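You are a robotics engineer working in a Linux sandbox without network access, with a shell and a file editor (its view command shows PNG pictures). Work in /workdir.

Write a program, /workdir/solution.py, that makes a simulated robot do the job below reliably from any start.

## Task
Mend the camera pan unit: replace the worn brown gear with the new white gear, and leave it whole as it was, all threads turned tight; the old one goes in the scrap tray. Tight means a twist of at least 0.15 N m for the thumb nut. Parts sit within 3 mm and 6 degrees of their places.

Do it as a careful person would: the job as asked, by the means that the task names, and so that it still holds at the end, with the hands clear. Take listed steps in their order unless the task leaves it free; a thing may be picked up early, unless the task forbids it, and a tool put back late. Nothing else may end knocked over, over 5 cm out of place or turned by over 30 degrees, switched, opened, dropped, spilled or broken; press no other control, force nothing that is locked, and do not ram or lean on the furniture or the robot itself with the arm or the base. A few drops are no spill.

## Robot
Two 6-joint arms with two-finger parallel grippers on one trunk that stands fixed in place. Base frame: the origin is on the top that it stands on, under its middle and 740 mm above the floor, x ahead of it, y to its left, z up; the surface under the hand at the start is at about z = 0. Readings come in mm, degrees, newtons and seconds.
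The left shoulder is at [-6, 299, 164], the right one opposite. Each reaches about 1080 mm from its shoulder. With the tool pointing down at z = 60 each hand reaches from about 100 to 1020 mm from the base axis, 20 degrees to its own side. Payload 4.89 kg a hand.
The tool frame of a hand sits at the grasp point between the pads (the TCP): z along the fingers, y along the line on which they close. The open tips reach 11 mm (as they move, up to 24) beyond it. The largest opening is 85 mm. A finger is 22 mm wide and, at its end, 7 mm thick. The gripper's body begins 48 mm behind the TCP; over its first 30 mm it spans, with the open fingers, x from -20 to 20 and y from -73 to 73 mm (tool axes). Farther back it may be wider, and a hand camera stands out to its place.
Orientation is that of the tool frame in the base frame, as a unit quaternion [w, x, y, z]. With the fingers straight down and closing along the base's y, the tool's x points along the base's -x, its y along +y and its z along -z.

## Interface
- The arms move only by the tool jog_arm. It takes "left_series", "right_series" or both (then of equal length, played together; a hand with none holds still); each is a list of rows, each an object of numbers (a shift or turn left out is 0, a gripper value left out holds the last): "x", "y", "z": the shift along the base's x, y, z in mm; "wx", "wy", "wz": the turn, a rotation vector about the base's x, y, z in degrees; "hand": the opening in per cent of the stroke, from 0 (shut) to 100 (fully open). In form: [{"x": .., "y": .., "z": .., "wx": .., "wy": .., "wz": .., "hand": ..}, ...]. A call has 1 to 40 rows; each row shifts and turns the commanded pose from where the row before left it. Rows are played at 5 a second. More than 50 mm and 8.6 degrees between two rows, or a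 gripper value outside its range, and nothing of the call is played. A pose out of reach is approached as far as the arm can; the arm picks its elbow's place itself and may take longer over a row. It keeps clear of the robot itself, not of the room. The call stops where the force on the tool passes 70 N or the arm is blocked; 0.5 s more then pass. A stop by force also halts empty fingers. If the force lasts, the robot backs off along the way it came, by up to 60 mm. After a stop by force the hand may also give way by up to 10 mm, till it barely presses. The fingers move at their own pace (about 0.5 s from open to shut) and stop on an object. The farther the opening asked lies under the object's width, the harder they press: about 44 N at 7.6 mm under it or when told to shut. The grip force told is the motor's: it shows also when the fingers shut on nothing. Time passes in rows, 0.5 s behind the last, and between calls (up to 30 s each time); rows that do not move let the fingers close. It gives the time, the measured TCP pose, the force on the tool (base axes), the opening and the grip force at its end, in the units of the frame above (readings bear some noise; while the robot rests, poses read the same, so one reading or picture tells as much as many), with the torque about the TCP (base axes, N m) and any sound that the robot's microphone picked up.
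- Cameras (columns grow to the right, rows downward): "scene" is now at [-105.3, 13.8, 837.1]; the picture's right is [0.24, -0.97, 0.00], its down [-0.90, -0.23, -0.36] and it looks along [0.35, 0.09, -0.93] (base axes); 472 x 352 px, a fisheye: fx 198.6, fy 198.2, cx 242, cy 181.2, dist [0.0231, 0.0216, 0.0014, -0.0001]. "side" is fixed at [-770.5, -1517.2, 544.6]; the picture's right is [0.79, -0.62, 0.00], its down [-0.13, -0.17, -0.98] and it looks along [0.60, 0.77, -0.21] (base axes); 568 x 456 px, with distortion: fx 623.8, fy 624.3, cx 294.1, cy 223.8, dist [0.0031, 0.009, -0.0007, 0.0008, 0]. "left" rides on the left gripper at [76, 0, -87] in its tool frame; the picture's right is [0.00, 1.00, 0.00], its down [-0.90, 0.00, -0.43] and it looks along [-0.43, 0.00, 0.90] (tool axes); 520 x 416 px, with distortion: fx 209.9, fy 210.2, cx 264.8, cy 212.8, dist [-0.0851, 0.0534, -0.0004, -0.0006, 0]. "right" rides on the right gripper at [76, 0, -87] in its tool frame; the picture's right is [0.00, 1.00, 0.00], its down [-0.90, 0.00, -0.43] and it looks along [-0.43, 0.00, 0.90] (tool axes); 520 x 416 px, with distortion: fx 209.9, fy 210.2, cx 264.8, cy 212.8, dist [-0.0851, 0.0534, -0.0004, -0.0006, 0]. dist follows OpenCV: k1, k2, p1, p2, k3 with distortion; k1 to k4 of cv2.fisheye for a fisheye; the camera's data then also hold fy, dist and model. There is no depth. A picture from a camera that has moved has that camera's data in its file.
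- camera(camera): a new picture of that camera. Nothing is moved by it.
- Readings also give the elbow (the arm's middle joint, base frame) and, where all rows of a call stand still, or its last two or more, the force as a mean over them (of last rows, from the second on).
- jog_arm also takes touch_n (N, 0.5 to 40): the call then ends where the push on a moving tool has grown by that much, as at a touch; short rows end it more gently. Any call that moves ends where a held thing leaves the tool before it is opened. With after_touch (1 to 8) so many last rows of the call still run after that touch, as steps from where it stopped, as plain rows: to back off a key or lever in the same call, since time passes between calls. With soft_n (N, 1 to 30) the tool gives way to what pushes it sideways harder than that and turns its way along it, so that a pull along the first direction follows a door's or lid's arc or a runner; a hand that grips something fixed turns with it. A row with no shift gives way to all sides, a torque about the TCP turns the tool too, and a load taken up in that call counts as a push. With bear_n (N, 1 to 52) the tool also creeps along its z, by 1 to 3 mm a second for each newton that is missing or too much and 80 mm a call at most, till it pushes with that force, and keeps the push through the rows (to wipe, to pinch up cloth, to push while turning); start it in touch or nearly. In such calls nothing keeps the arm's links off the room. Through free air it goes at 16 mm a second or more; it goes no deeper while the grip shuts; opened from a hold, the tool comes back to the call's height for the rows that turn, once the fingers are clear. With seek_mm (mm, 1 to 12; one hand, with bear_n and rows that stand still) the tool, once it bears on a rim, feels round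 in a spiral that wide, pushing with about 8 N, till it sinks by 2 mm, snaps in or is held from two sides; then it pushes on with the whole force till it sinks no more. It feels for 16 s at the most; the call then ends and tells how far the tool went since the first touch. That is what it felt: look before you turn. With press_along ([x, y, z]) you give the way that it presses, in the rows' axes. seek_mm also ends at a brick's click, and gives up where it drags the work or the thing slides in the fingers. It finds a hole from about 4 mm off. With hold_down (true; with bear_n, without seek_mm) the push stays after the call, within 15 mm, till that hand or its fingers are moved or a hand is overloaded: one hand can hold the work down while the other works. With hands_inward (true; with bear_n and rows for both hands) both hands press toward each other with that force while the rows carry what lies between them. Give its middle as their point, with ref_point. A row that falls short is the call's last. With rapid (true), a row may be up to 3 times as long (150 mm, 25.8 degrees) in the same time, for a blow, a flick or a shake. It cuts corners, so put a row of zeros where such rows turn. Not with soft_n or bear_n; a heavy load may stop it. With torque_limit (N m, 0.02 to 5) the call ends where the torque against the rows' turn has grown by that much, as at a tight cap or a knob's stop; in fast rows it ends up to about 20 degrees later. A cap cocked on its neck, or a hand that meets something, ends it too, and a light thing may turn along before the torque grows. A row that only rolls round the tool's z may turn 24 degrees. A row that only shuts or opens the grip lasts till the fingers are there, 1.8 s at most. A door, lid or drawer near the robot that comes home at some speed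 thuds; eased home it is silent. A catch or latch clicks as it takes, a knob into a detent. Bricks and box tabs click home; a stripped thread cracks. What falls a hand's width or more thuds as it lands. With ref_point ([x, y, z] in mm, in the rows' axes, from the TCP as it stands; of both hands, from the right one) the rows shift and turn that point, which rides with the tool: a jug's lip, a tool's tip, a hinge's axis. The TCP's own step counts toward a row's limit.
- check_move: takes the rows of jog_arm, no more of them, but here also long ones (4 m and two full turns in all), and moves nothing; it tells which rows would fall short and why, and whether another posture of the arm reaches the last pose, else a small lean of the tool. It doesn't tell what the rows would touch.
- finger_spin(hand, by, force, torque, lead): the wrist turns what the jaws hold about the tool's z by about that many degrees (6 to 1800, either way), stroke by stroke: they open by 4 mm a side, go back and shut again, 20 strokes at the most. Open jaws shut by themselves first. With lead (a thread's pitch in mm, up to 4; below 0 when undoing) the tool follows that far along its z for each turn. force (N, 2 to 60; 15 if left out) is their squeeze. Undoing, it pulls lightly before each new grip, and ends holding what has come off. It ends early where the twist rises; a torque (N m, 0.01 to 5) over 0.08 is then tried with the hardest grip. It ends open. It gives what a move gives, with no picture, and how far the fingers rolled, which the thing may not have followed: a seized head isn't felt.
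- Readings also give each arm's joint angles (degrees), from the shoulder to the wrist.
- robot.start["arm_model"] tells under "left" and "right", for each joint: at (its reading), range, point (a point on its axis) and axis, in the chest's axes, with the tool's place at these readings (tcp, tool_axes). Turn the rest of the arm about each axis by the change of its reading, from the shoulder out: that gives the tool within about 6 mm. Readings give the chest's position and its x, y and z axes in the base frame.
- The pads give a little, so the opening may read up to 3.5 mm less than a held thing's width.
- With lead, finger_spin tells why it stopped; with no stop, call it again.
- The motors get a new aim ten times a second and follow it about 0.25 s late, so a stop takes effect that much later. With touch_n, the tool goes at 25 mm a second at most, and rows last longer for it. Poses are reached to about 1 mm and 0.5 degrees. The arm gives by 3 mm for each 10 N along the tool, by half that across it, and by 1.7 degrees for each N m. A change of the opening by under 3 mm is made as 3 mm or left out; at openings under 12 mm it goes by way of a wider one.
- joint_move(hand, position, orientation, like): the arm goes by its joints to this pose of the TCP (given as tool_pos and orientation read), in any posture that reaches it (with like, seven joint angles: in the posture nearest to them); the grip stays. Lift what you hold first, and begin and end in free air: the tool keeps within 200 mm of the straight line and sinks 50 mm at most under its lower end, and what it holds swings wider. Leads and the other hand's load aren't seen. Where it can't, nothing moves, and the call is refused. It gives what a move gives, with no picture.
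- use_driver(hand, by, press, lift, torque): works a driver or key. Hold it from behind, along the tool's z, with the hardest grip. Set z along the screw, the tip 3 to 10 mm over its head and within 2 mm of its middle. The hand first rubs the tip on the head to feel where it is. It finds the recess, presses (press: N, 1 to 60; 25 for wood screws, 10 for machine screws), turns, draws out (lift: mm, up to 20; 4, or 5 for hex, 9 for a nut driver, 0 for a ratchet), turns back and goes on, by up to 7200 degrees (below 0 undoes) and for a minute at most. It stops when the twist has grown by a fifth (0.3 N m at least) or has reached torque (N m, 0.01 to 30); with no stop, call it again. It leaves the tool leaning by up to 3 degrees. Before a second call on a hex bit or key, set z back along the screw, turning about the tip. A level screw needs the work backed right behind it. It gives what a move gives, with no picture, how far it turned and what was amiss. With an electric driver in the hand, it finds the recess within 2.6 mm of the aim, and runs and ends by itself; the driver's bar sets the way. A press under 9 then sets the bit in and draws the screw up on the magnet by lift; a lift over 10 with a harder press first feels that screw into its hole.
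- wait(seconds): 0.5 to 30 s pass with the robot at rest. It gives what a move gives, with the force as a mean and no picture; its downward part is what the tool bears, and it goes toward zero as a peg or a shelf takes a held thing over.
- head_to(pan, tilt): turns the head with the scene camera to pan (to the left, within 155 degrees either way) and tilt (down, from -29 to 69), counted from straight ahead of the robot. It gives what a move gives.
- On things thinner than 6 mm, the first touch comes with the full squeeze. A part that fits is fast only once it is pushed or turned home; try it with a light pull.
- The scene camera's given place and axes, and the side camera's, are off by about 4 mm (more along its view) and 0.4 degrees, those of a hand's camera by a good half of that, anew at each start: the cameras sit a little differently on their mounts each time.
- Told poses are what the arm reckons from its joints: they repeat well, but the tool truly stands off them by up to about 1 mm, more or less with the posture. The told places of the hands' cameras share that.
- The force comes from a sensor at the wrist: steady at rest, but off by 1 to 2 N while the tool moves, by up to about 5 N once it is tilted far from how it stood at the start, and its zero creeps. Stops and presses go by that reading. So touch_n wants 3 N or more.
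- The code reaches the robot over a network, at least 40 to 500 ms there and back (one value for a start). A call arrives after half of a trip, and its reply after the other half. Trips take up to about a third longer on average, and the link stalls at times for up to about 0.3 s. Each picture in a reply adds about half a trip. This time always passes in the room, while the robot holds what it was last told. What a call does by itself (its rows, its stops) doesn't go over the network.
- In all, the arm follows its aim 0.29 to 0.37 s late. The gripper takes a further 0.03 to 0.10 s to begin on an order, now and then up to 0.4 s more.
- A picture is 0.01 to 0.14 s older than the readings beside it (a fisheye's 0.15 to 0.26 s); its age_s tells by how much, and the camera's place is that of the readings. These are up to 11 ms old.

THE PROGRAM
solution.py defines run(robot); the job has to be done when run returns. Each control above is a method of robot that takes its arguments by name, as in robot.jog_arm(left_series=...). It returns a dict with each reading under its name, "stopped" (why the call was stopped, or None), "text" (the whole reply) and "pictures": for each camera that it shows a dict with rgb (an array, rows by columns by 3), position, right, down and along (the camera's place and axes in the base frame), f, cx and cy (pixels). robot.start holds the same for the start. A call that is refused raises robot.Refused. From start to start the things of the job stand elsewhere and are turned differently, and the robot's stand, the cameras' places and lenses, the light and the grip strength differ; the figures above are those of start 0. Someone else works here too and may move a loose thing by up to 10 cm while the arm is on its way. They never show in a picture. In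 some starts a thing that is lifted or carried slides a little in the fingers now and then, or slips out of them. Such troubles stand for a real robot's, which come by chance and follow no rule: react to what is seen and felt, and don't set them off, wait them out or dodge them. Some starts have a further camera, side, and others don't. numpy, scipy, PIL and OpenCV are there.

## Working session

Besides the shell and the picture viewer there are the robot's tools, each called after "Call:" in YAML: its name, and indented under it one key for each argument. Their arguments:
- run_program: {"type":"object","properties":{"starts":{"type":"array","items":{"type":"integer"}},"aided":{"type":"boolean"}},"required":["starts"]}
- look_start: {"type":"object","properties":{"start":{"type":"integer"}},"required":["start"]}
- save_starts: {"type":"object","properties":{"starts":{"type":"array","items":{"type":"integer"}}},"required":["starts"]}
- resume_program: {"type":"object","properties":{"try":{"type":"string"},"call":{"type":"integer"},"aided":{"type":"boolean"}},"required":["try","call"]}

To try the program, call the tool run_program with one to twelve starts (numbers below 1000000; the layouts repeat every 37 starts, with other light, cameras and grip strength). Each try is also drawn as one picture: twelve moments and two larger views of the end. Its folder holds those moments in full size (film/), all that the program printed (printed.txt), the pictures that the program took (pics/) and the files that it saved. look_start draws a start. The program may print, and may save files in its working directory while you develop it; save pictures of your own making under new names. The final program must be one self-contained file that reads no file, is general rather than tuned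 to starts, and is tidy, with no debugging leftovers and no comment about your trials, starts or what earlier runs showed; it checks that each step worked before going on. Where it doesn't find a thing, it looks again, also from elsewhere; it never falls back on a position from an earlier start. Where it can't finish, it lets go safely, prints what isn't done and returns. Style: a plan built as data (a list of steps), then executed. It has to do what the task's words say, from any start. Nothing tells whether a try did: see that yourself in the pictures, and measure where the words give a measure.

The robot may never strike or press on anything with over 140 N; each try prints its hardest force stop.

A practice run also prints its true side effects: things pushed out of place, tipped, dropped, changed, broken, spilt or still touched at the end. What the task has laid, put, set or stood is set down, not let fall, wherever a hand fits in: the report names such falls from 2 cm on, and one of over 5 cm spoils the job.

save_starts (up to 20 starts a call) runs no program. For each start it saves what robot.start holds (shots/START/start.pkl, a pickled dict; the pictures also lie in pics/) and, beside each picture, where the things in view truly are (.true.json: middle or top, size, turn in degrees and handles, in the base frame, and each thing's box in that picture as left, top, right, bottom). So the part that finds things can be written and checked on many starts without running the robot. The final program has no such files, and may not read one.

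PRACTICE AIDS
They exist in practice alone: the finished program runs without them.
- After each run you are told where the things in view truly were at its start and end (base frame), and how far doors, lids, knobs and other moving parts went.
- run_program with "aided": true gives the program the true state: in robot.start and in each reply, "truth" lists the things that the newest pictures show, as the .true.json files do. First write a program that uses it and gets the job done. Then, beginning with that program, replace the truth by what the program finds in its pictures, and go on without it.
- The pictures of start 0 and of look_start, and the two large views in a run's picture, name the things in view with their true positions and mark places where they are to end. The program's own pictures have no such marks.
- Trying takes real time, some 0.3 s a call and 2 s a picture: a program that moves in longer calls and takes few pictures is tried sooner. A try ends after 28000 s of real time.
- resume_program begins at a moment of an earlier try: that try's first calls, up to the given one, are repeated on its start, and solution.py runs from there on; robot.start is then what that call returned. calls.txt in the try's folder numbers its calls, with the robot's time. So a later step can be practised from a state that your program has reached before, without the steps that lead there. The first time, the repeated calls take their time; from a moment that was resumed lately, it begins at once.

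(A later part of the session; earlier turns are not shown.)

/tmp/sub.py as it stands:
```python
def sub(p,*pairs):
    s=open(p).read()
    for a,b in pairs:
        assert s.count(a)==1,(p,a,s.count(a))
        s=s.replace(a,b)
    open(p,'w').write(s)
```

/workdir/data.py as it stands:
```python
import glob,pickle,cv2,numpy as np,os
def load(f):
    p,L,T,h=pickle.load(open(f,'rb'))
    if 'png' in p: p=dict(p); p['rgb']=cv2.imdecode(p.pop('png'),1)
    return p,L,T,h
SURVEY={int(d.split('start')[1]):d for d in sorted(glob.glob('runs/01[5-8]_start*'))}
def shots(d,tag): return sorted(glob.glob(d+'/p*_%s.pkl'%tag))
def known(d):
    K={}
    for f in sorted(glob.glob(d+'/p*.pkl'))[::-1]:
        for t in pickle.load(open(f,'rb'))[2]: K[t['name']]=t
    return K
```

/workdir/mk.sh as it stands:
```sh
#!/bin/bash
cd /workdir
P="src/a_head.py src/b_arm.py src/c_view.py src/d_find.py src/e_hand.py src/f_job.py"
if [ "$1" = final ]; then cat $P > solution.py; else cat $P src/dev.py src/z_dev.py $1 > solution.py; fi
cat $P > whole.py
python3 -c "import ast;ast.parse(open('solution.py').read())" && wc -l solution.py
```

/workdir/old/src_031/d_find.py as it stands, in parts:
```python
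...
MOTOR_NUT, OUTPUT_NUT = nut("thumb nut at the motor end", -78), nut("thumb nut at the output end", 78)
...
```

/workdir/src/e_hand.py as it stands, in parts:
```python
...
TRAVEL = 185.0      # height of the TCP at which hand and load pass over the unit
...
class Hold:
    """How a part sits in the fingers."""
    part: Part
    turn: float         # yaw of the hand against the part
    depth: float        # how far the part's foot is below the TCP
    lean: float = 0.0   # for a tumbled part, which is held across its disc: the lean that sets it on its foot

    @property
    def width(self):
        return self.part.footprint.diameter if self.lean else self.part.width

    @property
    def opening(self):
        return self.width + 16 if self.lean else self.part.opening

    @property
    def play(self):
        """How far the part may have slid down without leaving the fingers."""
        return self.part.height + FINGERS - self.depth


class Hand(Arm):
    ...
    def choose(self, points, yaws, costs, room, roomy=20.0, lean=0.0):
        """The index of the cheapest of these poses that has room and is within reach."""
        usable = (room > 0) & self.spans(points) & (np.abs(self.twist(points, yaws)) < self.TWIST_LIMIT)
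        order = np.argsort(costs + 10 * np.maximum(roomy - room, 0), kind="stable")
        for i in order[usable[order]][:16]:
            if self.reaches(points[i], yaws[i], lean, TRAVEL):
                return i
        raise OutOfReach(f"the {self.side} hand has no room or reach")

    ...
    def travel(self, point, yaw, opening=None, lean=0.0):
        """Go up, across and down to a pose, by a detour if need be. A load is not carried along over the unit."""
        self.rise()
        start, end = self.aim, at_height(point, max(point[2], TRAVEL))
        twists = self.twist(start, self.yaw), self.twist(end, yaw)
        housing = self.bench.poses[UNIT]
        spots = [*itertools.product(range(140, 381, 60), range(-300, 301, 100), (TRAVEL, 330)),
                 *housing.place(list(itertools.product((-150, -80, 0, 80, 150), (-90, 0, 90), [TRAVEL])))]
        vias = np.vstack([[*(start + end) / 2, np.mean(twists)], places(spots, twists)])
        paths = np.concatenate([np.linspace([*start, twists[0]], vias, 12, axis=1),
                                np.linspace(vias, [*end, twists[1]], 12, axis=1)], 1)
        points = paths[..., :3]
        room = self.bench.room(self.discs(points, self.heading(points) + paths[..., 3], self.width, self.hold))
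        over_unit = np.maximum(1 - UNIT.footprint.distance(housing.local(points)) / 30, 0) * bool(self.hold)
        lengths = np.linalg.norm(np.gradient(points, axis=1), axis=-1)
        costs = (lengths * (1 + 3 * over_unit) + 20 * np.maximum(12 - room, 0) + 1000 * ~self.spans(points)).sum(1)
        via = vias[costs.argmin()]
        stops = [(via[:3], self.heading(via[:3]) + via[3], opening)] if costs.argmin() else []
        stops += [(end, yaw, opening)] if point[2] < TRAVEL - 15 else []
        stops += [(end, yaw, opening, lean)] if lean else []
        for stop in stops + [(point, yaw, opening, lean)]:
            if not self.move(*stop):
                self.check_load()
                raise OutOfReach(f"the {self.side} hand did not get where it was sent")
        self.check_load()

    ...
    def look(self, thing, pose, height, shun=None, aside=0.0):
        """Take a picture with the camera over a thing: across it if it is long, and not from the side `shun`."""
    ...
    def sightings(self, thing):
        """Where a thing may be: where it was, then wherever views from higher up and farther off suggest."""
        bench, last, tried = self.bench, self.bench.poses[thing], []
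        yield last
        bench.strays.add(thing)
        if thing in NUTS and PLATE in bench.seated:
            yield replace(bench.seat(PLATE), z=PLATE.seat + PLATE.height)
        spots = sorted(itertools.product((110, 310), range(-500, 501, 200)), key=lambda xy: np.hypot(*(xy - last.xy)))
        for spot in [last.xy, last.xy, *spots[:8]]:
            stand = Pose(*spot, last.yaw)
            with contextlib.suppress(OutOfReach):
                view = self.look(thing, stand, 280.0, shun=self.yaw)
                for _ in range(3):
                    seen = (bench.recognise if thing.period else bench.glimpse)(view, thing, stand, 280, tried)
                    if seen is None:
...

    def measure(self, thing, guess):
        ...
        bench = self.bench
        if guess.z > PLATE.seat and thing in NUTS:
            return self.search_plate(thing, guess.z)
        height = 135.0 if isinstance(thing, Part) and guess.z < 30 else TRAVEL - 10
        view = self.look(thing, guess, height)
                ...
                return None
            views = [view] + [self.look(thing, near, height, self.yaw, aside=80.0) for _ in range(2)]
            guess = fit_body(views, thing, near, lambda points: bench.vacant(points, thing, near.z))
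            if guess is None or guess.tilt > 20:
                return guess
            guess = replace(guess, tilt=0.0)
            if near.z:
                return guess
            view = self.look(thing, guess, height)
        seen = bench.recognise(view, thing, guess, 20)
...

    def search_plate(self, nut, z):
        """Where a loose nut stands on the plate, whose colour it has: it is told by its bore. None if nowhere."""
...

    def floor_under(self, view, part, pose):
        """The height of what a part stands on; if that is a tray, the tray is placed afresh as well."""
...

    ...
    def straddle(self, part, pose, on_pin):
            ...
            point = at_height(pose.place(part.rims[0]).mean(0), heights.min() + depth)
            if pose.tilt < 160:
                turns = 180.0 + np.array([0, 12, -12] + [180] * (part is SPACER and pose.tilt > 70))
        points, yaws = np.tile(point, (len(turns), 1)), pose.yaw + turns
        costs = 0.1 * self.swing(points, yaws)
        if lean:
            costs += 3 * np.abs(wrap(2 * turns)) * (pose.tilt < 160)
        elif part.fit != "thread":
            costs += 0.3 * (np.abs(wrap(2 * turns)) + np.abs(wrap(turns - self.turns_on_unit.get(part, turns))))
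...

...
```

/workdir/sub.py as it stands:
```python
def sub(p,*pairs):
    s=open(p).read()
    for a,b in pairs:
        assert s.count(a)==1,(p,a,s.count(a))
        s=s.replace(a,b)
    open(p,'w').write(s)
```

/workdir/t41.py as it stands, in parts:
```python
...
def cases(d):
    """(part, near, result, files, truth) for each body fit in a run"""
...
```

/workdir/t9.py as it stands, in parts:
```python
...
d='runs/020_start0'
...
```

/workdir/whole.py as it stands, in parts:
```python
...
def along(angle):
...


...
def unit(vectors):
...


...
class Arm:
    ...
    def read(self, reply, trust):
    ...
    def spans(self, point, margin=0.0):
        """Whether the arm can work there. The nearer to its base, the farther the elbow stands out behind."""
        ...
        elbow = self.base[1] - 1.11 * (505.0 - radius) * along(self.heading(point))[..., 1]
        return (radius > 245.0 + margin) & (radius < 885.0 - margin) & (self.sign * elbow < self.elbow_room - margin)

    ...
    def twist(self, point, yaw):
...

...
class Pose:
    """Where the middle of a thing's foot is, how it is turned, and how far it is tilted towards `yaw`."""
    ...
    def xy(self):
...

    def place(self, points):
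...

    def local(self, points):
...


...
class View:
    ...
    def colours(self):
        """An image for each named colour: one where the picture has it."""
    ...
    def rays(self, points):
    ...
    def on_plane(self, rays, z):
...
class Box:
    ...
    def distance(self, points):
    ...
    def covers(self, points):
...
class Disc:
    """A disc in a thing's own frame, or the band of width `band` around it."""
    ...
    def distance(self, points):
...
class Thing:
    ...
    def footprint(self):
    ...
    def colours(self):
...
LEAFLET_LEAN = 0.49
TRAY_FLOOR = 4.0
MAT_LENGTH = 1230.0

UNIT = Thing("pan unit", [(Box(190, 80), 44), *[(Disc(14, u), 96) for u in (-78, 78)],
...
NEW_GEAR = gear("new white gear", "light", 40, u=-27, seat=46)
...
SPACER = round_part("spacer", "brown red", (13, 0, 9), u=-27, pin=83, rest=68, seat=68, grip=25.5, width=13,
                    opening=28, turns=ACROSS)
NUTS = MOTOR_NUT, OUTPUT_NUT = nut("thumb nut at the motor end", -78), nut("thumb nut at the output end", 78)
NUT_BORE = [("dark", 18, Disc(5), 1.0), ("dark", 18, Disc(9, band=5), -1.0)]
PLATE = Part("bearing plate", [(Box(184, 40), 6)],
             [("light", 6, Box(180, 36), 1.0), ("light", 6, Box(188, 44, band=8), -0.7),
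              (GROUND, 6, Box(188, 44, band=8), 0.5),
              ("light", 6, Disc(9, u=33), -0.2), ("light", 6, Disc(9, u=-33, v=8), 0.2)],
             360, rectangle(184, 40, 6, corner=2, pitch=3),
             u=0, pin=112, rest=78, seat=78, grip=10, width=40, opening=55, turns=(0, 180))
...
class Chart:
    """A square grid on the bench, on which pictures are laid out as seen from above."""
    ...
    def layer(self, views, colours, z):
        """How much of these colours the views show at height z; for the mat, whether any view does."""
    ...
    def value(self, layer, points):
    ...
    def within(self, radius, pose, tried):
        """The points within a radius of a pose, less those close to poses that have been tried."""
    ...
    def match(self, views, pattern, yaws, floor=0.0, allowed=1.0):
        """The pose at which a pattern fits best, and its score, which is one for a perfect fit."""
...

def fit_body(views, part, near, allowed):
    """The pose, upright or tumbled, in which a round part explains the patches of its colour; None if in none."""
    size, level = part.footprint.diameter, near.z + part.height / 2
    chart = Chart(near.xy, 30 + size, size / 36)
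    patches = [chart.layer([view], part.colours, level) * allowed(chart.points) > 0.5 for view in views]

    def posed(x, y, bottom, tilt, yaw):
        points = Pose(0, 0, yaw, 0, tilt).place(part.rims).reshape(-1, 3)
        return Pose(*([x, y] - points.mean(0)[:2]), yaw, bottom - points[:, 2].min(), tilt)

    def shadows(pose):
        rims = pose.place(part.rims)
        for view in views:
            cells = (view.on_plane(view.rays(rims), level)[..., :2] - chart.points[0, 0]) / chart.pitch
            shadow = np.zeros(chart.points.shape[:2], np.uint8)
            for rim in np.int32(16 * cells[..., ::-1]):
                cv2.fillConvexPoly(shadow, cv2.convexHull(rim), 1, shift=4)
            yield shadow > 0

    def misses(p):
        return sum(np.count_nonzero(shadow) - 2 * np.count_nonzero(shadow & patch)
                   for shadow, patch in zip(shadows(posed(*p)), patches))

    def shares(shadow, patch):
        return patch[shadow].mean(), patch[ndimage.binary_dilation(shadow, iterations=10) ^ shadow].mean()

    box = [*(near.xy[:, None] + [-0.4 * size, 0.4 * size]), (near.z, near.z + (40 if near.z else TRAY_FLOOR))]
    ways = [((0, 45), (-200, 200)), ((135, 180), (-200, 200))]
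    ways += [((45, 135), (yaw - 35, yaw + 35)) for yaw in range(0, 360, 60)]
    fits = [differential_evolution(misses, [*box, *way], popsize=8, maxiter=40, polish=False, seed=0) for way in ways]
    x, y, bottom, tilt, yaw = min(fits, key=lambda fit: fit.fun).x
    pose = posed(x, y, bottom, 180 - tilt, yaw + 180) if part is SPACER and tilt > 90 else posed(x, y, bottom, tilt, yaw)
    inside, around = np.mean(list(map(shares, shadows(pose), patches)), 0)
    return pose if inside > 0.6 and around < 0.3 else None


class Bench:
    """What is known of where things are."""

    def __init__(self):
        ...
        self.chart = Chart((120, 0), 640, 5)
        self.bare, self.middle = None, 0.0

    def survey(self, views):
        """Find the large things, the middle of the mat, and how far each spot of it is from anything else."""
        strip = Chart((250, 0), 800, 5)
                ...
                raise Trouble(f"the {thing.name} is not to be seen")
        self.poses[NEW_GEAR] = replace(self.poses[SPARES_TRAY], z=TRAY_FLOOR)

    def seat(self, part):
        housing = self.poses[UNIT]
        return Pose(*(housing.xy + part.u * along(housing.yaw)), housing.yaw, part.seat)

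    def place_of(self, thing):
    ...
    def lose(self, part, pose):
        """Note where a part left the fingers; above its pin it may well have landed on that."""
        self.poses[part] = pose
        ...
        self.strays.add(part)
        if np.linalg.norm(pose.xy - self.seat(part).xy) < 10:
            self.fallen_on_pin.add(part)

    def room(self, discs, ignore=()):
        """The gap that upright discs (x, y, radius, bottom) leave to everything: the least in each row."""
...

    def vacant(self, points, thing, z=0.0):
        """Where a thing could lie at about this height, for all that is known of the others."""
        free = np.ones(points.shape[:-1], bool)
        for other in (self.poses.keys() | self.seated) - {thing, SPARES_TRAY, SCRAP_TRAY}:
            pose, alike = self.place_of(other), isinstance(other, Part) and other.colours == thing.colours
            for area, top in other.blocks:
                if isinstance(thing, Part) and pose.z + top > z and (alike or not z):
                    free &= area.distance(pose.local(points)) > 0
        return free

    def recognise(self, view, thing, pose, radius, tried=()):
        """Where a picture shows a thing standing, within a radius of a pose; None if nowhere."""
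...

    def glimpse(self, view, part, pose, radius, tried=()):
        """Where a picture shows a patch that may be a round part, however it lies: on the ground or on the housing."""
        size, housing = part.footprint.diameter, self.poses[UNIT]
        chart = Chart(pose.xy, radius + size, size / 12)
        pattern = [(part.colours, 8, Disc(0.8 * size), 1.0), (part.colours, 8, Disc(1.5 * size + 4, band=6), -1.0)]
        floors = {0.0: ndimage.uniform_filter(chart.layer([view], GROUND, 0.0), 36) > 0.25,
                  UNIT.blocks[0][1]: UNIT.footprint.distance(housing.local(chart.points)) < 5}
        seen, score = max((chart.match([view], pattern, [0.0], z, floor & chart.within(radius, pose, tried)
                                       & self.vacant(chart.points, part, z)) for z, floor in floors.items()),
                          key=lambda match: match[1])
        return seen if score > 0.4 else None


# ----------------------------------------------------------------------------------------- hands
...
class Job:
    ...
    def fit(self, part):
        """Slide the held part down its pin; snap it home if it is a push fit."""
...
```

View /workdir/v/a.png

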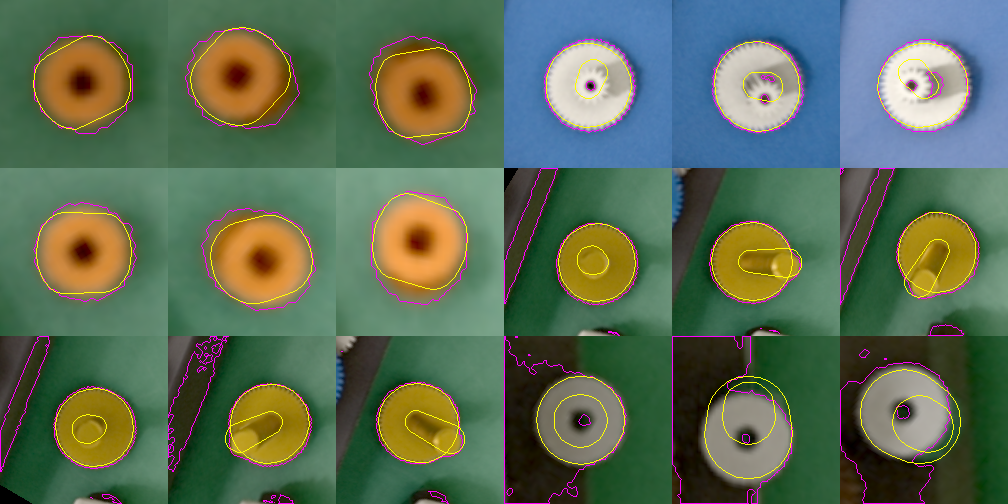

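```bash
cd /workdir && grep -E "^== (take_off|put_on|scrap|park)|TOUCH|> find (brass|study|spacer|blue)|T (study|brass)|DROP" runs/033_start9/log.txt | sed 's/ M\[[^]]*\]//' | cut -c1-110 | head -48; python3 - <<'E'
from ov import *
for n in range(300,400):
    f=glob.glob('runs/033_start9/p%03d_*.pkl'%n)
    if f:
        T=load(f[0])[2]; print(n,[(t['name'][:6],t['centre']) for t in T if t['name'][:5] in('study','brass','orang')])
E
```

```text
== take_off study camera
== park 
  #42 62s jog_ r [260.0, -19.9, 38.8] yaw 149.7 F[0.5, 0.2, 0.4] w43.9 {'touch_n': 3.5} stopped in row 15 (rig
== take_off thumb nut at the output end
== park 
  #63 263s jog_ r [273.2, -132.6, 27.4] yaw 150.3 F[0.1, 0.5, 0.8] w22.1 {'touch_n': 3.5} stopped in row 11 (r
== take_off thumb nut at the motor end
  DROP thumb nut at the motor end [195.7, 102.7, 184.8] row {'x': 0, 'y': 0, 'z': 29}
== take_off thumb nut at the motor end
== park 
  #99 500s jog_ r [327.8, -226.9, 27.9] yaw 30.1 F[0.6, 0.4, 0.9] w22.1 {'touch_n': 3.5} stopped in row 10 (ri
== take_off bearing plate
== park 
  #117 533s jog_ r [300.1, -179.8, 28.5] yaw 119.9 F[0.7, 0.3, 1.0] w39.6 {'touch_n': 3.5} stopped in row 12 (
== take_off spacer
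== park 
  #134 558s jog_ r [300.3, 160.1, 26.1] yaw 89.7 F[0.5, 0.2, 1.0] w12.8 {'touch_n': 3.5} stopped in row 8 (rig
== take_off brass output gear
== park 
  #151 585s jog_ r [299.9, 60.7, 44.7] yaw 30.1 F[0.4, 0.0, 1.3] w13.9 {'touch_n': 3.5} stopped in row 15 (rig
== take_off blue gear
== park 
  #168 611s jog_ r [140.2, -120.3, 31.8] yaw 89.8 F[0.4, -0.1, 1.3] w12.4 {'touch_n': 3.5} stopped in row 10 (
== scrap worn brown gear
  #212 673s jog_ l [165.3, -267.5, 36.4] yaw -120.1 F[0.7, 0.4, 1.4] w12.4 {'touch_n': 3.5} stopped in row 10 
== put_on new white gear
  #242 725s jog_ r [177.4, 55.4, 78.1] yaw -131.8 F[0.3, 0.7, 1.1] w12.4 {'touch_n': 3.5} stopped in row 38 (r
== put_on blue gear
   > find blue gear (140.36 -119.46 yaw -90.16 z 0.0)
  #267 759s jog_ r [166.3, 28.3, 85.1] yaw 68.2 F[0.1, 0.7, 0.9] w12.4 {'touch_n': 3.5} stopped in row 34 (rig
== put_on brass output gear
   > find brass output gear (299.55 60.28 yaw -149.87 z 0.0)
     T brass output gear [300.0, 60.0, 25.0] -150.0 0 [0.0, 50.0]
  DROP brass output gear [250.3, -3.1, 185.2] row {'x': -24, 'y': -32, 'z': 0}
     T brass output gear [243.0, -6.0, 25.0] -133.0 0 [0.0, 50.0]
     T brass output gear [243.0, -6.0, 25.0] -133.0 0 [0.0, 50.0]
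== put_on brass output gear
     T brass output gear [243.0, -6.0, 25.0] -133.0 0 [0.0, 50.0]
== put_on brass output gear
== put_on brass output gear
   > find brass output gear (44.80 -227.88 yaw 109.26 z 12.0 tilt 30)
     T brass output gear [243.0, -6.0, 25.0] -133.0 0 [0.0, 50.0]
  #731 1300s jog_ l [43.8, -227.2, 29.7] yaw -70.6 F[0.7, -0.3, 2.6] w64.3 {'touch_n': 5.0} stopped in row 17 
== put_on brass output gear
     T brass output gear [243.0, -6.0, 25.0] -133.0 0 [0.0, 50.0]
== put_on brass output gear
   > find brass output gear (66.18 -221.66 yaw 120.71 z 12.5 tilt 31)
     T brass output gear [243.0, -6.0, 25.0] -133.0 0 [0.0, 50.0]
300 [('brass ', [243.0, -6.0, 25.0]), ('orange', [301.0, 161.0, 4.0]), ('study ', [240.0, -65.0, 23.0])]
305 [('brass ', [243.0, -6.0, 25.0]), ('orange', [301.0, 161.0, 4.0]), ('study ', [240.0, -65.0, 23.0])]
310 [('brass ', [243.0, -6.0, 25.0]), ('orange', [301.0, 161.0, 4.0]), ('study ', [240.0, -65.0, 23.0])]
314 [('brass ', [243.0, -6.0, 25.0]), ('orange', [301.0, 161.0, 4.0]), ('study ', [240.0, -65.0, 23.0])]
318 [('brass ', [243.0, -6.0, 25.0]), ('orange', [301.0, 161.0, 4.0]), ('study ', [240.0, -65.0, 23.0])]
323 [('brass ', [243.0, -6.0, 25.0]), ('orange', [301.0, 161.0, 4.0]), ('study ', [240.0, -65.0, 23.0])]
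328 [('brass ', [243.0, -6.0, 25.0]), ('orange', [301.0, 161.0, 4.0]), ('study ', [240.0, -65.0, 23.0])]
332 [('brass ', [243.0, -6.0, 25.0]), ('orange', [301.0, 161.0, 4.0]), ('study ', [240.0, -65.0, 23.0])]
336 [('brass ', [243.0, -6.0, 25.0]), ('orange', [301.0, 161.0, 4.0]), ('study ', [240.0, -65.0, 23.0])]
342 [('brass ', [243.0, -6.0, 25.0]), ('orange', [301.0, 161.0, 4.0]), ('study ', [240.0, -65.0, 23.0])]
347 [('brass ', [243.0, -6.0, 25.0]), ('orange', [301.0, 161.0, 4.0]), ('study ', [240.0, -65.0, 23.0])]
352 [('brass ', [243.0, -6.0, 25.0]), ('orange', [301.0, 161.0, 4.0]), ('study ', [240.0, -65.0, 23.0])]
358 [('brass ', [243.0, -6.0, 25.0]), ('orange', [301.0, 161.0, 4.0]), ('study ', [240.0, -65.0, 23.0])]
363 [('brass ', [243.0, -6.0, 25.0]), ('orange', [301.0, 161.0, 4.0]), ('study ', [240.0, -65.0, 23.0])]
368 [('brass ', [243.0, -6.0, 25.0]), ('study ', [240.0, -65.0, 23.0])]
373 [('brass ', [243.0, -6.0, 25.0]), ('study ', [240.0, -65.0, 23.0])]
378 [('brass ', [243.0, -6.0, 25.0]), ('study ', [240.0, -65.0, 23.0])]
382 [('brass ', [243.0, -6.0, 25.0]), ('orange', [301.0, 161.0, 4.0]), ('study ', [240.0, -65.0, 23.0])]
386 [('brass ', [243.0, -6.0, 25.0]), ('study ', [240.0, -65.0, 23.0])]
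391 [('brass ', [243.0, -6.0, 25.0]), ('orange', [301.0, 161.0, 4.0]), ('study ', [240.0, -65.0, 23.0])]
396 [('brass ', [243.0, -6.0, 25.0]), ('orange', [301.0, 161.0, 4.0]), ('study ', [240.0, -65.0, 23.0])]
```

```bash
cd /workdir && python3 - <<'E'
from sub import sub
s=open('src/d_find.py').read()
a=s.index('def fit_body'); b=s.index('class Bench')
s=s[:a]+'''def fit_body(views, part, near, allowed):
    """The pose, upright or tumbled, in which a round part explains the patches of its colour; None if in none."""
    size, level = part.footprint.diameter, near.z + part.height / 2
    chart = Chart(near.xy, 30 + size, size / 36)
    patches = [chart.layer([view], part.colours, level) * allowed(chart.points) > 0.5 for view in views]

    def posed(tilt, yaw, x, y, bottom):
        points = Pose(0, 0, yaw, 0, tilt).place(part.rims).reshape(-1, 3)
        return Pose(*([x, y] - points.mean(0)[:2]), yaw, bottom - points[:, 2].min(), tilt)

    def shadows(p):
        """The part as each view would show it, with its colour bled outwards by the last parameter."""
        rims = posed(*p[:-1]).place(part.rims)
        rims += p[-1] * unit(rims - rims.mean(1, keepdims=True))
        for view in views:
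            cells = (view.on_plane(view.rays(rims), level)[..., :2] - chart.points[0, 0]) / chart.pitch
            shadow = np.zeros(chart.points.shape[:2], np.uint8)
            for rim in np.int32(16 * cells[..., ::-1]):
                cv2.fillConvexPoly(shadow, cv2.convexHull(rim), 1, shift=4)
            yield shadow > 0

    def misses(p):
        count = sum(np.count_nonzero(shadow) - 2 * np.count_nonzero(shadow & patch)
                    for shadow, patch in zip(shadows(p), patches))
        return count * (1.02 if p[0] == 0 else 1.0)

    ways = [((0, 0), (0, 0)), ((180, 180), (0, 0)), *[((30, 150), (yaw, yaw + 70)) for yaw in range(0, 360, 60)]]
    box = [*(near.xy[:, None] + [-0.4 * size, 0.4 * size]), (near.z, near.z + (40 if near.z else TRAY_FLOOR)), (-1, 2)]
    fits = [differential_evolution(misses, [*way, *box], popsize=8, maxiter=40, polish=False, seed=0) for way in ways]
    best = min(fits, key=lambda fit: fit.fun).x
    inside, around = np.mean([(patch[shadow].mean(), patch[ndimage.binary_dilation(shadow, None, 10) ^ shadow].mean())
                              for shadow, patch in zip(shadows(best), patches)], 0)
    if part is SPACER and best[0] > 90:
        best[:2] = 180 - best[0], best[1] + 180
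    return posed(*best[:-1]) if inside > 0.6 and around < 0.3 else None


'''+s[b:]
a=s.index('    def vacant'); b=s.index('    def recognise')
s=s[:a]+'''    def vacant(self, points, thing, z=0.0):
        """Where a part could lie at about this height without being taken for something else."""
        free = np.ones(points.shape[:-1], bool)
        for other in (self.poses.keys() | self.seated) - {thing, SPARES_TRAY, SCRAP_TRAY}:
            pose = self.place_of(other)
            if isinstance(thing, Part) and (other.hue == thing.hue if isinstance(other, Part) else not z):
                for area, top in other.blocks:
                    free &= (area.distance(pose.local(points)) > 0) | (pose.z + top < z)
        return free

'''+s[b:]
a=s.index('    def glimpse')
s=s[:a]+'''    def glimpse(self, view, part, pose, radius, tried=()):
        """Where a picture shows a patch that may be a round part, however it lies: on the ground or on the housing."""
        size = part.footprint.diameter
        chart = Chart(pose.xy, radius + size, size / 12)
        pattern = [(part.colours, 8, Disc(0.8 * size), 1.0), (part.colours, 8, Disc(1.5 * size + 4, band=6), -1.0)]
        floors = {0.0: self.chart.value(self.ground, chart.points) > 0}
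        if part not in NUTS:
            floors[HOUSING_TOP] = UNIT.footprint.distance(self.poses[UNIT].local(chart.points)) < 5
        seen, score = max((chart.match([view], pattern, [0.0], z, floor & chart.within(radius, pose, tried)
                                       & self.vacant(chart.points, part, z)) for z, floor in floors.items()),
                          key=lambda match: match[1])
        return seen if score > 0.4 else None
'''
open('src/d_find.py','w').write(s)
sub('src/d_find.py',
('''    @property
    def dark(self):''','''    @property
    def hue(self):
        return self.colours.split()[0].replace("light", "grey")

    @property
    def dark(self):'''),
('TRAY_FLOOR = 4.0\n','TRAY_FLOOR = 4.0\nHOUSING_TOP = 44.0\n'),
('''        self.bare, self.middle = None, 0.0''','''        self.bare, self.ground, self.middle = None, None, 0.0'''),
('''        self.poses[NEW_GEAR] = replace(self.poses[SPARES_TRAY], z=TRAY_FLOOR)
''','''        self.poses[NEW_GEAR] = replace(self.poses[SPARES_TRAY], z=TRAY_FLOOR)
        near = [area.distance(self.poses[thing].local(self.chart.points)) < 60
                for thing in (UNIT, SPARES_TRAY, SCRAP_TRAY) for area, _ in thing.blocks]
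        self.ground = 1.0 * ((mat | np.any(near, 0)) & (self.chart.points[..., 0] > 40))
'''),
('''        """Find the large things, the middle of the mat, and how far each spot of it is from anything else."""''',
 '''        """Find the large things and the mat: its middle, how bare each spot is, and where a stray part can lie."""'''),
('''        """Note where a part left the fingers; above its pin it may well have landed on that."""''','''        """Note where a part left the fingers; near its pin it may well have landed on that."""'''),
('self.seat(part).xy) < 10:','self.seat(part).xy) < 80:'),
)
sub('src/b_arm.py',
('''        return (radius > 245.0 + margin) & (radius < 885.0 - margin) & (self.sign * elbow < self.elbow_room - margin)''',
'''        return ((radius > 245.0 + margin) & (radius < 885.0 - margin) & (np.asarray(point)[..., 0] > -40.0)
                & (self.sign * elbow < self.elbow_room - margin))'''))
s=open('src/e_hand.py').read()
a=s.index('    def search_plate'); b=s.index('    def floor_under')
s=s[:a]+'''    def search_unit(self, nut):
        """Where a loose nut stands on the plate or the housing, grey on grey: it is told by its bore."""
        housing = self.bench.poses[UNIT]
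        views = [self.look(UNIT, housing, TRAVEL - 10, self.yaw, aside) for aside in (50.0, 50.0, -50.0, -50.0)]
        chart = Chart(housing.xy, 115, 0.7)
        for area, z in (PLATE.footprint, PLATE.seat + PLATE.height), (UNIT.footprint, HOUSING_TOP):
            discs = np.dstack([chart.points, np.full_like(chart.points, [9.0, z + 1])])
            allowed = area.covers(housing.local(chart.points)) & (self.bench.room(discs[:, :, None], [nut]) > 0)
            seen, score = chart.match(views, NUT_BORE, [0.0], z, allowed)
            if score > 0.7:
                return seen
        return None

'''+s[b:]
open('src/e_hand.py','w').write(s)
sub('src/e_hand.py',
('''        if thing in NUTS and PLATE in bench.seated:
            yield replace(bench.seat(PLATE), z=PLATE.seat + PLATE.height)
''','''        if thing in NUTS:
            yield replace(bench.poses[UNIT], z=HOUSING_TOP)
'''),
('''        if guess.z > PLATE.seat and thing in NUTS:
            return self.search_plate(thing, guess.z)
''','''        if thing in NUTS and guess.z > 30:
            return self.search_unit(thing)
'''),
('''            if guess is None or guess.tilt > 20:
                return guess
            guess = replace(guess, tilt=0.0)
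            if near.z:
                return guess
''','''            if guess is None or guess.tilt or near.z:
                return guess
'''),
('''        usable = (room > 0) & self.spans(points) & (np.abs(self.twist(points, yaws)) < self.TWIST_LIMIT)
''','''        usable = (room > 0) & self.spans(points) & (np.abs(self.twist(points, yaws)) < self.TWIST_LIMIT)
        if lean:
            usable &= self.spans(points[:, :2] + 245 * np.sin(np.radians(lean)) * along(yaws), 60.0)
'''),
('''        """Go up, across and down to a pose, by a detour if need be. A load is not carried along over the unit."""''',
 '''        """Go up, across and down to a pose, by a detour if need be. A load is kept over bare ground if it can be."""'''),
('''        over_unit = np.maximum(1 - UNIT.footprint.distance(housing.local(points)) / 30, 0) * bool(self.hold)
''','''        below = self.bench.room(np.dstack([points[..., :2], np.zeros_like(points[..., :2])])[:, :, None])
        exposed = np.maximum(1 - below / 40, 0) * bool(self.hold)
'''),
('1 + 3 * over_unit','1 + 3 * exposed'),
('''            if pose.tilt < 160:
                turns = 180.0 + np.array([0, 12, -12] + [180] * (part is SPACER and pose.tilt > 70))
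''','''            if pose.tilt < 180:
                turns = np.array([180.0, 168.0, 192.0, 0.0][:4 if part is SPACER and pose.tilt > 70 else 3])
'''),
('(pose.tilt < 160)\n','(pose.tilt < 180)\n'),
)
E
./mk.sh src/x_drop.py; cat > t43.py <<'E'
from t41 import *
from multiprocessing import Pool
import whole
de=whole.differential_evolution
def one(d):
    out=''
    seen=set()
    for part,near,U,vs,T in cases(d):
        if T is None or (part is MOTOR_NUT and near.z) or T['centre'][2]>60: continue
        key=(part.name,tuple(T['centre']))
        if key in seen: continue
        seen.add(key)
        b=Bench(); b.poses[UNIT]=U; b.seated=set(); F=[]
        whole.differential_evolution=lambda *a,**k:(F.append(de(*a,**k)),F[-1])[1]
        pose=fit_body(vs,part,near,lambda p:b.vacant(p,part,near.z))
        best=min(f.fun for f in F)
        out+='%s %-12s true tilt %3d -> %s err %s  up %.3f down %.3f side %.3f\n'%(d[5:],part.name[:12],T['tilt'],pose and (round(pose.tilt),round(pose.yaw)),pose and (pose.place([0,0,part.height/2])-T['centre']).round(0),F[0].fun/best,F[1].fun/best,min(f.fun for f in F[2:])/best)
    return out
if __name__=='__main__':
    with Pool(2) as p:
        for o in p.imap(one,sys.argv[1:]): print(o,end='')
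E
time python3 t43.py runs/032_* runs/033_*
```

```text
1596 solution.py
032_start19 thumb nut at true tilt 180 -> (0, 0) err [-0.00 -0.00  0.00]  up 1.000 down 0.987 side 0.927
032_start19 thumb nut at true tilt  57 -> (79, 241) err [ 2.00 -2.00  5.00]  up 0.813 down 0.810 side 1.000
032_start33 thumb nut at true tilt 180 -> (0, 0) err [0.00 0.00 0.00]  up 1.000 down 0.956 side 0.990
032_start33 thumb nut at true tilt  90 -> (93, 114) err [-0.00 -1.00  4.00]  up 0.908 down 0.820 side 1.000
032_start33 thumb nut at true tilt  90 -> (99, 161) err [ 1.00 -0.00  5.00]  up 0.931 down 0.781 side 1.000
032_start33 thumb nut at true tilt  90 -> (95, 183) err [ 0.00 -1.00  5.00]  up 0.918 down 0.807 side 1.000
032_start33 thumb nut at true tilt  90 -> (94, 209) err [ 0.00 -1.00  5.00]  up 0.877 down 0.798 side 1.000
032_start33 thumb nut at true tilt   0 -> (31, 103) err [ 1.00 -2.00  6.00]  up 0.998 down 0.764 side 1.000
032_start4 thumb nut at true tilt 180 -> (0, 0) err [1.00 0.00 0.00]  up 1.000 down 0.951 side 0.990
032_start4 thumb nut at true tilt  59 -> (85, 71) err [-0.00 -3.00  2.00]  up 0.887 down 0.877 side 1.000
032_start4 thumb nut at true tilt   0 -> (30, 62) err [-1.00 -2.00  6.00]  up 0.982 down 0.736 side 1.000
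032_start4 new white ge true tilt   0 -> (0, 0) err [ 1.00 -1.00  4.00]  up 1.000 down 0.802 side 0.911
032_start9 thumb nut at true tilt 180 -> (0, 0) err [-1.00  0.00  0.00]  up 1.000 down 0.988 side 0.987
032_start9 thumb nut at true tilt  57 -> (92, 229) err [3.00 4.00 3.00]  up 0.692 down 0.699 side 1.000
032_start9 thumb nut at true tilt   0 -> (31, 185) err [2.00 1.00 6.00]  up 0.963 down 0.776 side 1.000
032_start9 new white ge true tilt   0 -> (0, 0) err [-0.00  0.00  3.00]  up 1.000 down 0.788 side 0.905
033_start15 spacer       true tilt   0 -> (0, 0) err [-0.00  0.00  4.00]  up 1.000 down 0.980 side 0.959
033_start19 thumb nut at true tilt  90 -> (95, 341) err [ 0.00 -0.00  4.00]  up 0.940 down 0.791 side 1.000
033_start19 thumb nut at true tilt   0 -> (30, 68) err [-1.00 -2.00  6.00]  up 0.971 down 0.766 side 1.000
033_start19 new white ge true tilt   0 -> (0, 0) err [ 1.00  0.00 -0.00]  up 1.000 down 0.913 side 0.982
033_start19 new white ge true tilt   0 -> (0, 0) err [ 0.00 -1.00 -0.00]  up 1.000 down 0.937 side 0.983
033_start19 new white ge true tilt   0 -> (0, 0) err [ 1.00 -0.00  4.00]  up 1.000 down 0.809 side 0.902
033_start19 new white ge true tilt   0 -> (0, 0) err [ 0.00 -0.00  4.00]  up 1.000 down 0.792 side 0.894
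033_start19 blue gear    true tilt   0 -> (0, 0) err [1.00 0.00 2.00]  up 1.000 down 0.799 side 0.879
033_start19 spacer       true tilt   0 -> (0, 0) err [ 0.00 -0.00  3.00]  up 1.000 down 0.980 side 0.950
033_start21 blue gear    true tilt   0 -> (0, 0) err [ 0.00 -0.00  1.00]  up 1.000 down 0.777 side 0.859
033_start21 blue gear    true tilt   0 -> (0, 0) err [ 0.00 -0.00  1.00]  up 1.000 down 0.784 side 0.867
033_start21 thumb nut at true tilt   0 -> (31, 317) err [-1.00  1.00  6.00]  up 0.991 down 0.817 side 1.000
033_start4 thumb nut at true tilt   0 -> (0, 0) err [1.00 0.00 4.00]  up 1.000 down 0.761 side 0.991
033_start4 thumb nut at true tilt   0 -> None err None  up 0.072 down -0.151 side 1.000
033_start9 brass output true tilt   0 -> (0, 0) err [-0.00  0.00  3.00]  up 1.000 down 0.298 side 0.807
real	0m35.616s
user	1m6.514s
sys	0m2.932s
```

```bash
cd /workdir && python3 - <<'E'
from sub import sub
sub('src/d_find.py',
('''    """The pose, upright or tumbled, in which a round part explains the patches of its colour; None if in none."""
''','''    """The pose, upright or tumbled, in which a round part explains the patches of its colour; None if in none.

    Its lower walls take on the colour of the ground, so that it seems to float a little.
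    """
'''),
('''*[((30, 150), (yaw, yaw + 70)) for yaw in range(0, 360, 60)]]
    box = [*(near.xy[:, None] + [-0.4 * size, 0.4 * size]), (near.z, near.z + (40 if near.z else TRAY_FLOOR)), (-1, 2)]
''','''*[((40, 150), (yaw, yaw + 70)) for yaw in range(0, 360, 60)]]
    bottoms = near.z + 2, near.z + (45 if near.z > 30 else 7)
    box = [*(near.xy[:, None] + [-0.4 * size, 0.4 * size]), bottoms, (-1, 2)]
'''),
('''    if part is SPACER and best[0] > 90:
        best[:2] = 180 - best[0], best[1] + 180
    return posed(*best[:-1]) if inside > 0.6 and around < 0.3 else None
''','''    tilt, yaw, x, y, bottom, _ = best
    if part is SPACER and tilt > 90:
        tilt, yaw = 180 - tilt, yaw + 180
    bottom = max(bottom - 3, near.z) if near.z > 30 else near.z
    return posed(tilt, yaw, x, y, bottom) if inside > 0.6 and around < 0.3 else None
'''))
sub('src/e_hand.py',
('''            views = [view] + [self.look(thing, near, height, self.yaw, aside=80.0) for _ in range(2)]
            guess = fit_body(views, thing, near, lambda points: bench.vacant(points, thing, near.z))
            if guess is None or guess.tilt or near.z:
''','''            near = replace(near, z=near.z or self.floor_under(view, thing, near))
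            views = [view] + [self.look(thing, near, height, self.yaw, aside=80.0) for _ in range(2)]
            guess = fit_body(views, thing, near, lambda points: bench.vacant(points, thing, near.z))
            if guess is None or guess.tilt or near.z > 30:
'''))
sub('src/d_find.py',('if isinstance(other, Part) else not z):','if isinstance(other, Part) else z < 30):'))
sub('t43.py',("        b=Bench();","        if T['foot_top_z'][0]==4: near=replace(near,z=4.)\n        b=Bench();"))
E
./mk.sh src/x_drop.py; python3 t43.py runs/032_* runs/033_*
```

```text
1603 solution.py
032_start19 thumb nut at true tilt 180 -> (180, 0) err [ 0.00 -1.00  0.00]  up 0.979 down 1.000 side 0.955
032_start19 thumb nut at true tilt  57 -> (81, 243) err [ 2.00 -2.00  1.00]  up 0.804 down 0.805 side 1.000
032_start33 thumb nut at true tilt 180 -> (150, 228) err [1.00 1.00 4.00]  up 0.989 down 0.981 side 1.000
032_start33 thumb nut at true tilt  90 -> (92, 113) err [-0.00 -0.00  0.00]  up 0.908 down 0.869 side 1.000
032_start33 thumb nut at true tilt  90 -> (97, 162) err [ 0.00 -1.00  1.00]  up 0.938 down 0.856 side 1.000
032_start33 thumb nut at true tilt  90 -> (94, 183) err [ 0.00 -1.00  1.00]  up 0.916 down 0.862 side 1.000
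032_start33 thumb nut at true tilt  90 -> (96, 208) err [ 1.00 -0.00  1.00]  up 0.881 down 0.847 side 1.000
032_start33 thumb nut at true tilt   0 -> (0, 0) err [-0.00 -0.00  0.00]  up 1.000 down 0.837 side 0.967
032_start4 thumb nut at true tilt 180 -> (149, 238) err [2.00 1.00 4.00]  up 0.998 down 0.993 side 1.000
032_start4 thumb nut at true tilt  59 -> (86, 69) err [-0.00 -3.00  0.00]  up 0.855 down 0.882 side 1.000
032_start4 thumb nut at true tilt   0 -> (0, 0) err [ 0.00 -0.00  0.00]  up 1.000 down 0.813 side 0.987
032_start4 new white ge true tilt   0 -> (0, 0) err [ 1.00 -1.00  0.00]  up 1.000 down 0.769 side 0.817
032_start9 thumb nut at true tilt 180 -> (180, 0) err [-0.00  1.00  0.00]  up 0.983 down 1.000 side 0.981
032_start9 thumb nut at true tilt  57 -> (94, 225) err [3.00 4.00 2.00]  up 0.635 down 0.709 side 1.000
032_start9 thumb nut at true tilt   0 -> (149, 363) err [-2.00  1.00  4.00]  up 0.982 down 0.883 side 1.000
032_start9 new white ge true tilt   0 -> (0, 0) err [-0.00  0.00  0.00]  up 1.000 down 0.738 side 0.818
033_start15 spacer       true tilt   0 -> (0, 0) err [-0.00  0.00  0.00]  up 1.000 down 0.980 side 0.957
033_start19 thumb nut at true tilt  90 -> (93, 346) err [ 0.00 -0.00  0.00]  up 0.934 down 0.854 side 1.000
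033_start19 thumb nut at true tilt   0 -> (42, 69) err [-1.00 -2.00  2.00]  up 0.985 down 0.858 side 1.000
033_start19 new white ge true tilt   0 -> (0, 0) err [-0.00 -0.00  0.00]  up 1.000 down 0.774 side 0.838
033_start19 new white ge true tilt   0 -> (0, 0) err [0.00 0.00 0.00]  up 1.000 down 0.782 side 0.829
033_start19 new white ge true tilt   0 -> (0, 0) err [ 1.00 -0.00  0.00]  up 1.000 down 0.770 side 0.805
033_start19 new white ge true tilt   0 -> (0, 0) err [-0.00 -0.00  0.00]  up 1.000 down 0.761 side 0.795
033_start19 blue gear    true tilt   0 -> (0, 0) err [1.00 0.00 0.00]  up 1.000 down 0.770 side 0.767
033_start19 spacer       true tilt   0 -> (0, 0) err [ 0.00 -0.00  0.00]  up 1.000 down 0.980 side 0.921
033_start21 blue gear    true tilt   0 -> (0, 0) err [ 0.00 -1.00  0.00]  up 1.000 down 0.740 side 0.744
033_start21 blue gear    true tilt   0 -> (0, 0) err [-0.00 -0.00  0.00]  up 1.000 down 0.748 side 0.782
033_start21 thumb nut at true tilt   0 -> (0, 0) err [ 1.00 -0.00  0.00]  up 1.000 down 0.895 side 0.996
033_start4 thumb nut at true tilt   0 -> (0, 0) err [1.00 1.00 0.00]  up 1.000 down 0.828 side 0.959
033_start4 thumb nut at true tilt   0 -> None err None  up 0.134 down -0.042 side 1.000
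033_start9 brass output true tilt   0 -> (0, 0) err [-0.00  1.00  0.00]  up 1.000 down 0.245 side 0.706
```

```bash
cd /workdir && python3 - <<'E'
from sub import sub
sub('src/d_find.py',
('''        return count * (1.02 if p[0] == 0 else 1.0)
''','''        return count * {0: 1.055, 180: 1.08}.get(p[0], 1.0)
'''),
('''    def misses(p):
''','''    def misses(p):
        """Less for a better fit. The two level poses get a bonus, as they have fewer ways to adapt."""
'''))
E
./mk.sh src/x_drop.py; python3 t43.py runs/032_* runs/033_* | grep -v "gear\|white"; timeout 560 python3 mock.py | cut -c1-150
```

```text
1604 solution.py
032_start19 thumb nut at true tilt 180 -> (180, 0) err [ 0.00 -1.00  0.00]  up 0.938 down 1.000 side 0.884
032_start19 thumb nut at true tilt  57 -> (81, 243) err [ 2.00 -2.00  1.00]  up 0.832 down 0.870 side 1.000
032_start33 thumb nut at true tilt 180 -> (180, 0) err [0.00 0.00 0.00]  up 0.965 down 1.000 side 0.944
032_start33 thumb nut at true tilt  90 -> (92, 113) err [-0.00 -0.00  0.00]  up 0.939 down 0.939 side 1.000
032_start33 thumb nut at true tilt  90 -> (97, 162) err [ 0.00 -1.00  1.00]  up 0.970 down 0.924 side 1.000
032_start33 thumb nut at true tilt  90 -> (94, 183) err [ 0.00 -1.00  1.00]  up 0.948 down 0.931 side 1.000
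032_start33 thumb nut at true tilt  90 -> (96, 208) err [ 1.00 -0.00  1.00]  up 0.911 down 0.914 side 1.000
032_start33 thumb nut at true tilt   0 -> (0, 0) err [-0.00 -0.00  0.00]  up 1.000 down 0.874 side 0.935
032_start4 thumb nut at true tilt 180 -> (180, 0) err [1.00 0.00 0.00]  up 0.963 down 1.000 side 0.933
032_start4 thumb nut at true tilt  59 -> (86, 69) err [-0.00 -3.00  0.00]  up 0.884 down 0.952 side 1.000
032_start4 thumb nut at true tilt   0 -> (0, 0) err [ 0.00 -0.00  0.00]  up 1.000 down 0.849 side 0.955
032_start9 thumb nut at true tilt 180 -> (180, 0) err [-0.00  1.00  0.00]  up 0.942 down 1.000 side 0.908
032_start9 thumb nut at true tilt  57 -> (94, 225) err [3.00 4.00 2.00]  up 0.657 down 0.766 side 1.000
032_start9 thumb nut at true tilt   0 -> (0, 0) err [-0.00  1.00  0.00]  up 1.000 down 0.940 side 0.985
033_start15 spacer       true tilt   0 -> (0, 180) err [-0.00  0.00  0.00]  up 0.977 down 1.000 side 0.904
033_start19 thumb nut at true tilt  90 -> (93, 346) err [ 0.00 -0.00  0.00]  up 0.966 down 0.922 side 1.000
033_start19 thumb nut at true tilt   0 -> (0, 0) err [-0.00 -0.00  0.00]  up 1.000 down 0.909 side 0.982
033_start19 spacer       true tilt   0 -> (0, 180) err [ 0.00 -0.00  0.00]  up 0.977 down 1.000 side 0.870
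033_start21 thumb nut at true tilt   0 -> (0, 0) err [ 1.00 -0.00  0.00]  up 1.000 down 0.935 side 0.963
033_start4 thumb nut at true tilt   0 -> (0, 0) err [1.00 1.00 0.00]  up 1.000 down 0.865 side 0.928
033_start4 thumb nut at true tilt   0 -> None err None  up 0.139 down -0.046 side 1.000
033_start9 brass output true tilt   0 -> (0, 0) err [-0.00  1.00  0.00]  up 1.000 down 0.256 side 0.682
 0 -rrrrrrrrrrrrrrrrrrr-  443s cal7 plate z18 d193 {'room': ((6.5), [184.0, -107.0, 173.0], 'take off the study camera')}
 1 -rrrrrrrrrrrrrrrrrrr-  420s cal6 plate z18 d164 {'room': ((6.5), [240.0, 102.0, 173.0], 'take off the study camera')}
 2 -lllllllllrlllllllll-  476s cal5 plate z18 d467 cal7 {'room': ((5.0), [341.0, 228.0, 185.0], 'take off the thumb nut at the output end')}
 3 -lllllllllrlllllllll-  461s cal7 plate z18 d149 cal5 {'room': ((6.5), [219.0, -167.0, 173.0], 'take off the study camera')}
 4 -lllllllllllllllllll-  434s cal7 plate z18 d199 {'room': ((6.5), [236.0, -33.0, 173.0], 'take off the study camera')}
 5 -lllllllllrlllllllll-  474s cal7 plate z18 d144 cal6 {'room': ((6.5), [206.0, -51.0, 173.0], 'take off the study camera')}
 6 -rrrrrrrrlrrrrrrrrrr-  454s cal6 plate z18 d213 cal6 {'room': ((6.5), [195.0, 28.0, 173.0], 'take off the study camera')}
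 7 -rrrrrrrrlrrrrrrrrrr-  464s cal6 plate z18 d184 cal7 {'room': ((6.5), [235.0, 9.0, 173.0], 'take off the study camera')}
 8 -lllllllllrlllllllll-  477s cal7 plate z18 d186 cal7 {'room': ((6.5), [237.0, -195.0, 173.0], 'take off the study camera')}
 9 -rrrrrrrrlrrrrrrrrrr-  466s cal6 plate z18 d188 cal7 {'room': ((6.5), [156.0, 0.0, 173.0], 'take off the study camera')}
10 -rrrrrrrrlrrrrrrrrrr-  479s cal7 plate z18 d225 cal7 {'room': ((6.5), [214.0, 76.0, 173.0], 'take off the study camera')}
11 -rrrrrrrrrrrrrrrrrrr-  436s cal7 plate z18 d173 {'room': ((6.5), [232.0, 41.0, 173.0], 'take off the study camera')}
12 -lllllllllllllllllll-  444s cal7 plate z18 d191 {'room': ((6.5), [198.0, -119.0, 173.0], 'take off the study camera')}
13 -lllllllllrlllllllll-  468s cal7 plate z18 d263 cal7 {'room': ((6.5), [200.0, -64.0, 175.0], 'take off the study camera')}
14 -lllllllllrlllllllll-  487s cal6 plate z18 d224 cal6 {'room': ((6.5), [189.0, -76.0, 173.0], 'take off the study camera')}
15 -rrrrrrrrrrrrrrrrrrr-  435s cal7 plate z18 d195 {'room': ((6.5), [192.0, 1.0, 173.0], 'take off the study camera')}
16 -llllllllrllllllllll-  473s cal7 plate z18 d205 cal7 {'room': ((6.5), [248.0, -24.0, 173.0], 'take off the study camera')}
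17 -lllllllllllllllllll-  440s cal6 plate z18 d218 {'room': ((6.5), [156.0, -110.0, 173.0], 'take off the study camera')}
18 -lllllllllrlllllllll-  496s cal7 plate z18 d341 cal7 {'room': ((6.5), [130.0, -67.0, 175.0], 'take off the study camera')}
19 -rrrrrrrrrrrrrrrrrrr-  438s cal6 plate z18 d164 {'room': ((6.5), [176.0, 37.0, 173.0], 'take off the study camera')}
20 -lllllllllllllllllll-  438s cal7 plate z18 d187 {'room': ((6.5), [213.0, 9.0, 173.0], 'take off the study camera')}
21 -rrrrrrrrrrrrrrrrrrr-  431s cal7 plate z18 d159 {'room': ((6.5), [146.0, 66.0, 173.0], 'take off the study camera')}
22 -rrrrrrrrrrrrrrrrrrr-  428s cal6 plate z18 d209 {'room': ((6.5), [218.0, -84.0, 173.0], 'take off the study camera')}
23 -rrrrrrrrrrrrrrrrrrr-  441s cal7 plate z18 d210 {'room': ((6.5), [319.0, -15.0, 173.0], 'take off the study camera')}
24 -lllllllllrlllllllll-  467s cal5 plate z17 d198 cal6 {'room': ((6.5), [145.0, -69.0, 173.0], 'take off the study camera')}
25 -lllllllllrlllllllll-  481s cal7 plate z18 d260 cal6 {'room': ((6.5), [274.0, -132.0, 173.0], 'take off the study camera')}
26 -rrrrrrrrrlrrrrrrrrr-  471s cal6 plate z18 d206 cal7 {'room': ((6.5), [163.0, -10.0, 173.0], 'take off the study camera')}
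      put on the new white gear: the right hand has no room or reach
27 -llllllllrrlllllllll-  505s cal6 plate z17 d168 cal7 {'room': ((1.5), [100.0, 20.0, 24.0], 'scrap the worn brown gear')}
      scrap the worn brown gear: the left hand has no room or reach
28 -lllllllllllllllllll-  450s cal7 plate z18 d190 {'room': ((6.5), [180.0, 54.0, 173.0], 'take off the study camera')}
29 -lllllllllrlllllllll-  466s cal7 plate z18 d183 cal7 {'room': ((6.5), [241.0, -81.0, 173.0], 'take off the study camera')}
30 -lllllllllllllllllll-  454s cal7 plate z18 d214 {'room': ((6.5), [173.0, -260.0, 173.0], 'take off the study camera')}
31 -lllllllllllllllllll-  424s cal7 plate z18 d189 {'room': ((6.5), [175.0, -28.0, 173.0], 'take off the study camera')}
32 -rrrrrrrrrrrrrrrrrrr-  450s cal7 plate z18 d214 {'room': ((6.5), [284.0, 53.0, 173.0], 'take off the study camera')}
33 -rrrrrrrrrrrrrrrrrrr-  434s cal7 plate z18 d186 {'room': ((6.5), [279.0, 24.0, 173.0], 'take off the study camera')}
34 -rrrrrrrrlrrrrrrrrrr-  479s cal6 plate z18 d163 cal7 {'room': ((6.5), [162.0, 24.0, 173.0], 'take off the study camera')}
35 -lllrrrrrllrrrrrrlll-  482s cal7 cal5 plate z18 d237 {'room': ((6.5), [183.0, -139.0, 173.0], 'take off the study camera')}
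      take off the thumb nut at the motor end: the left hand has no room or reach
36 -rrrrrrrrlrrrrrrrrrr-  458s cal7 plate z18 d230 cal6 {'room': ((6.5), [143.0, 91.0, 173.0], 'take off the study camera')}
```

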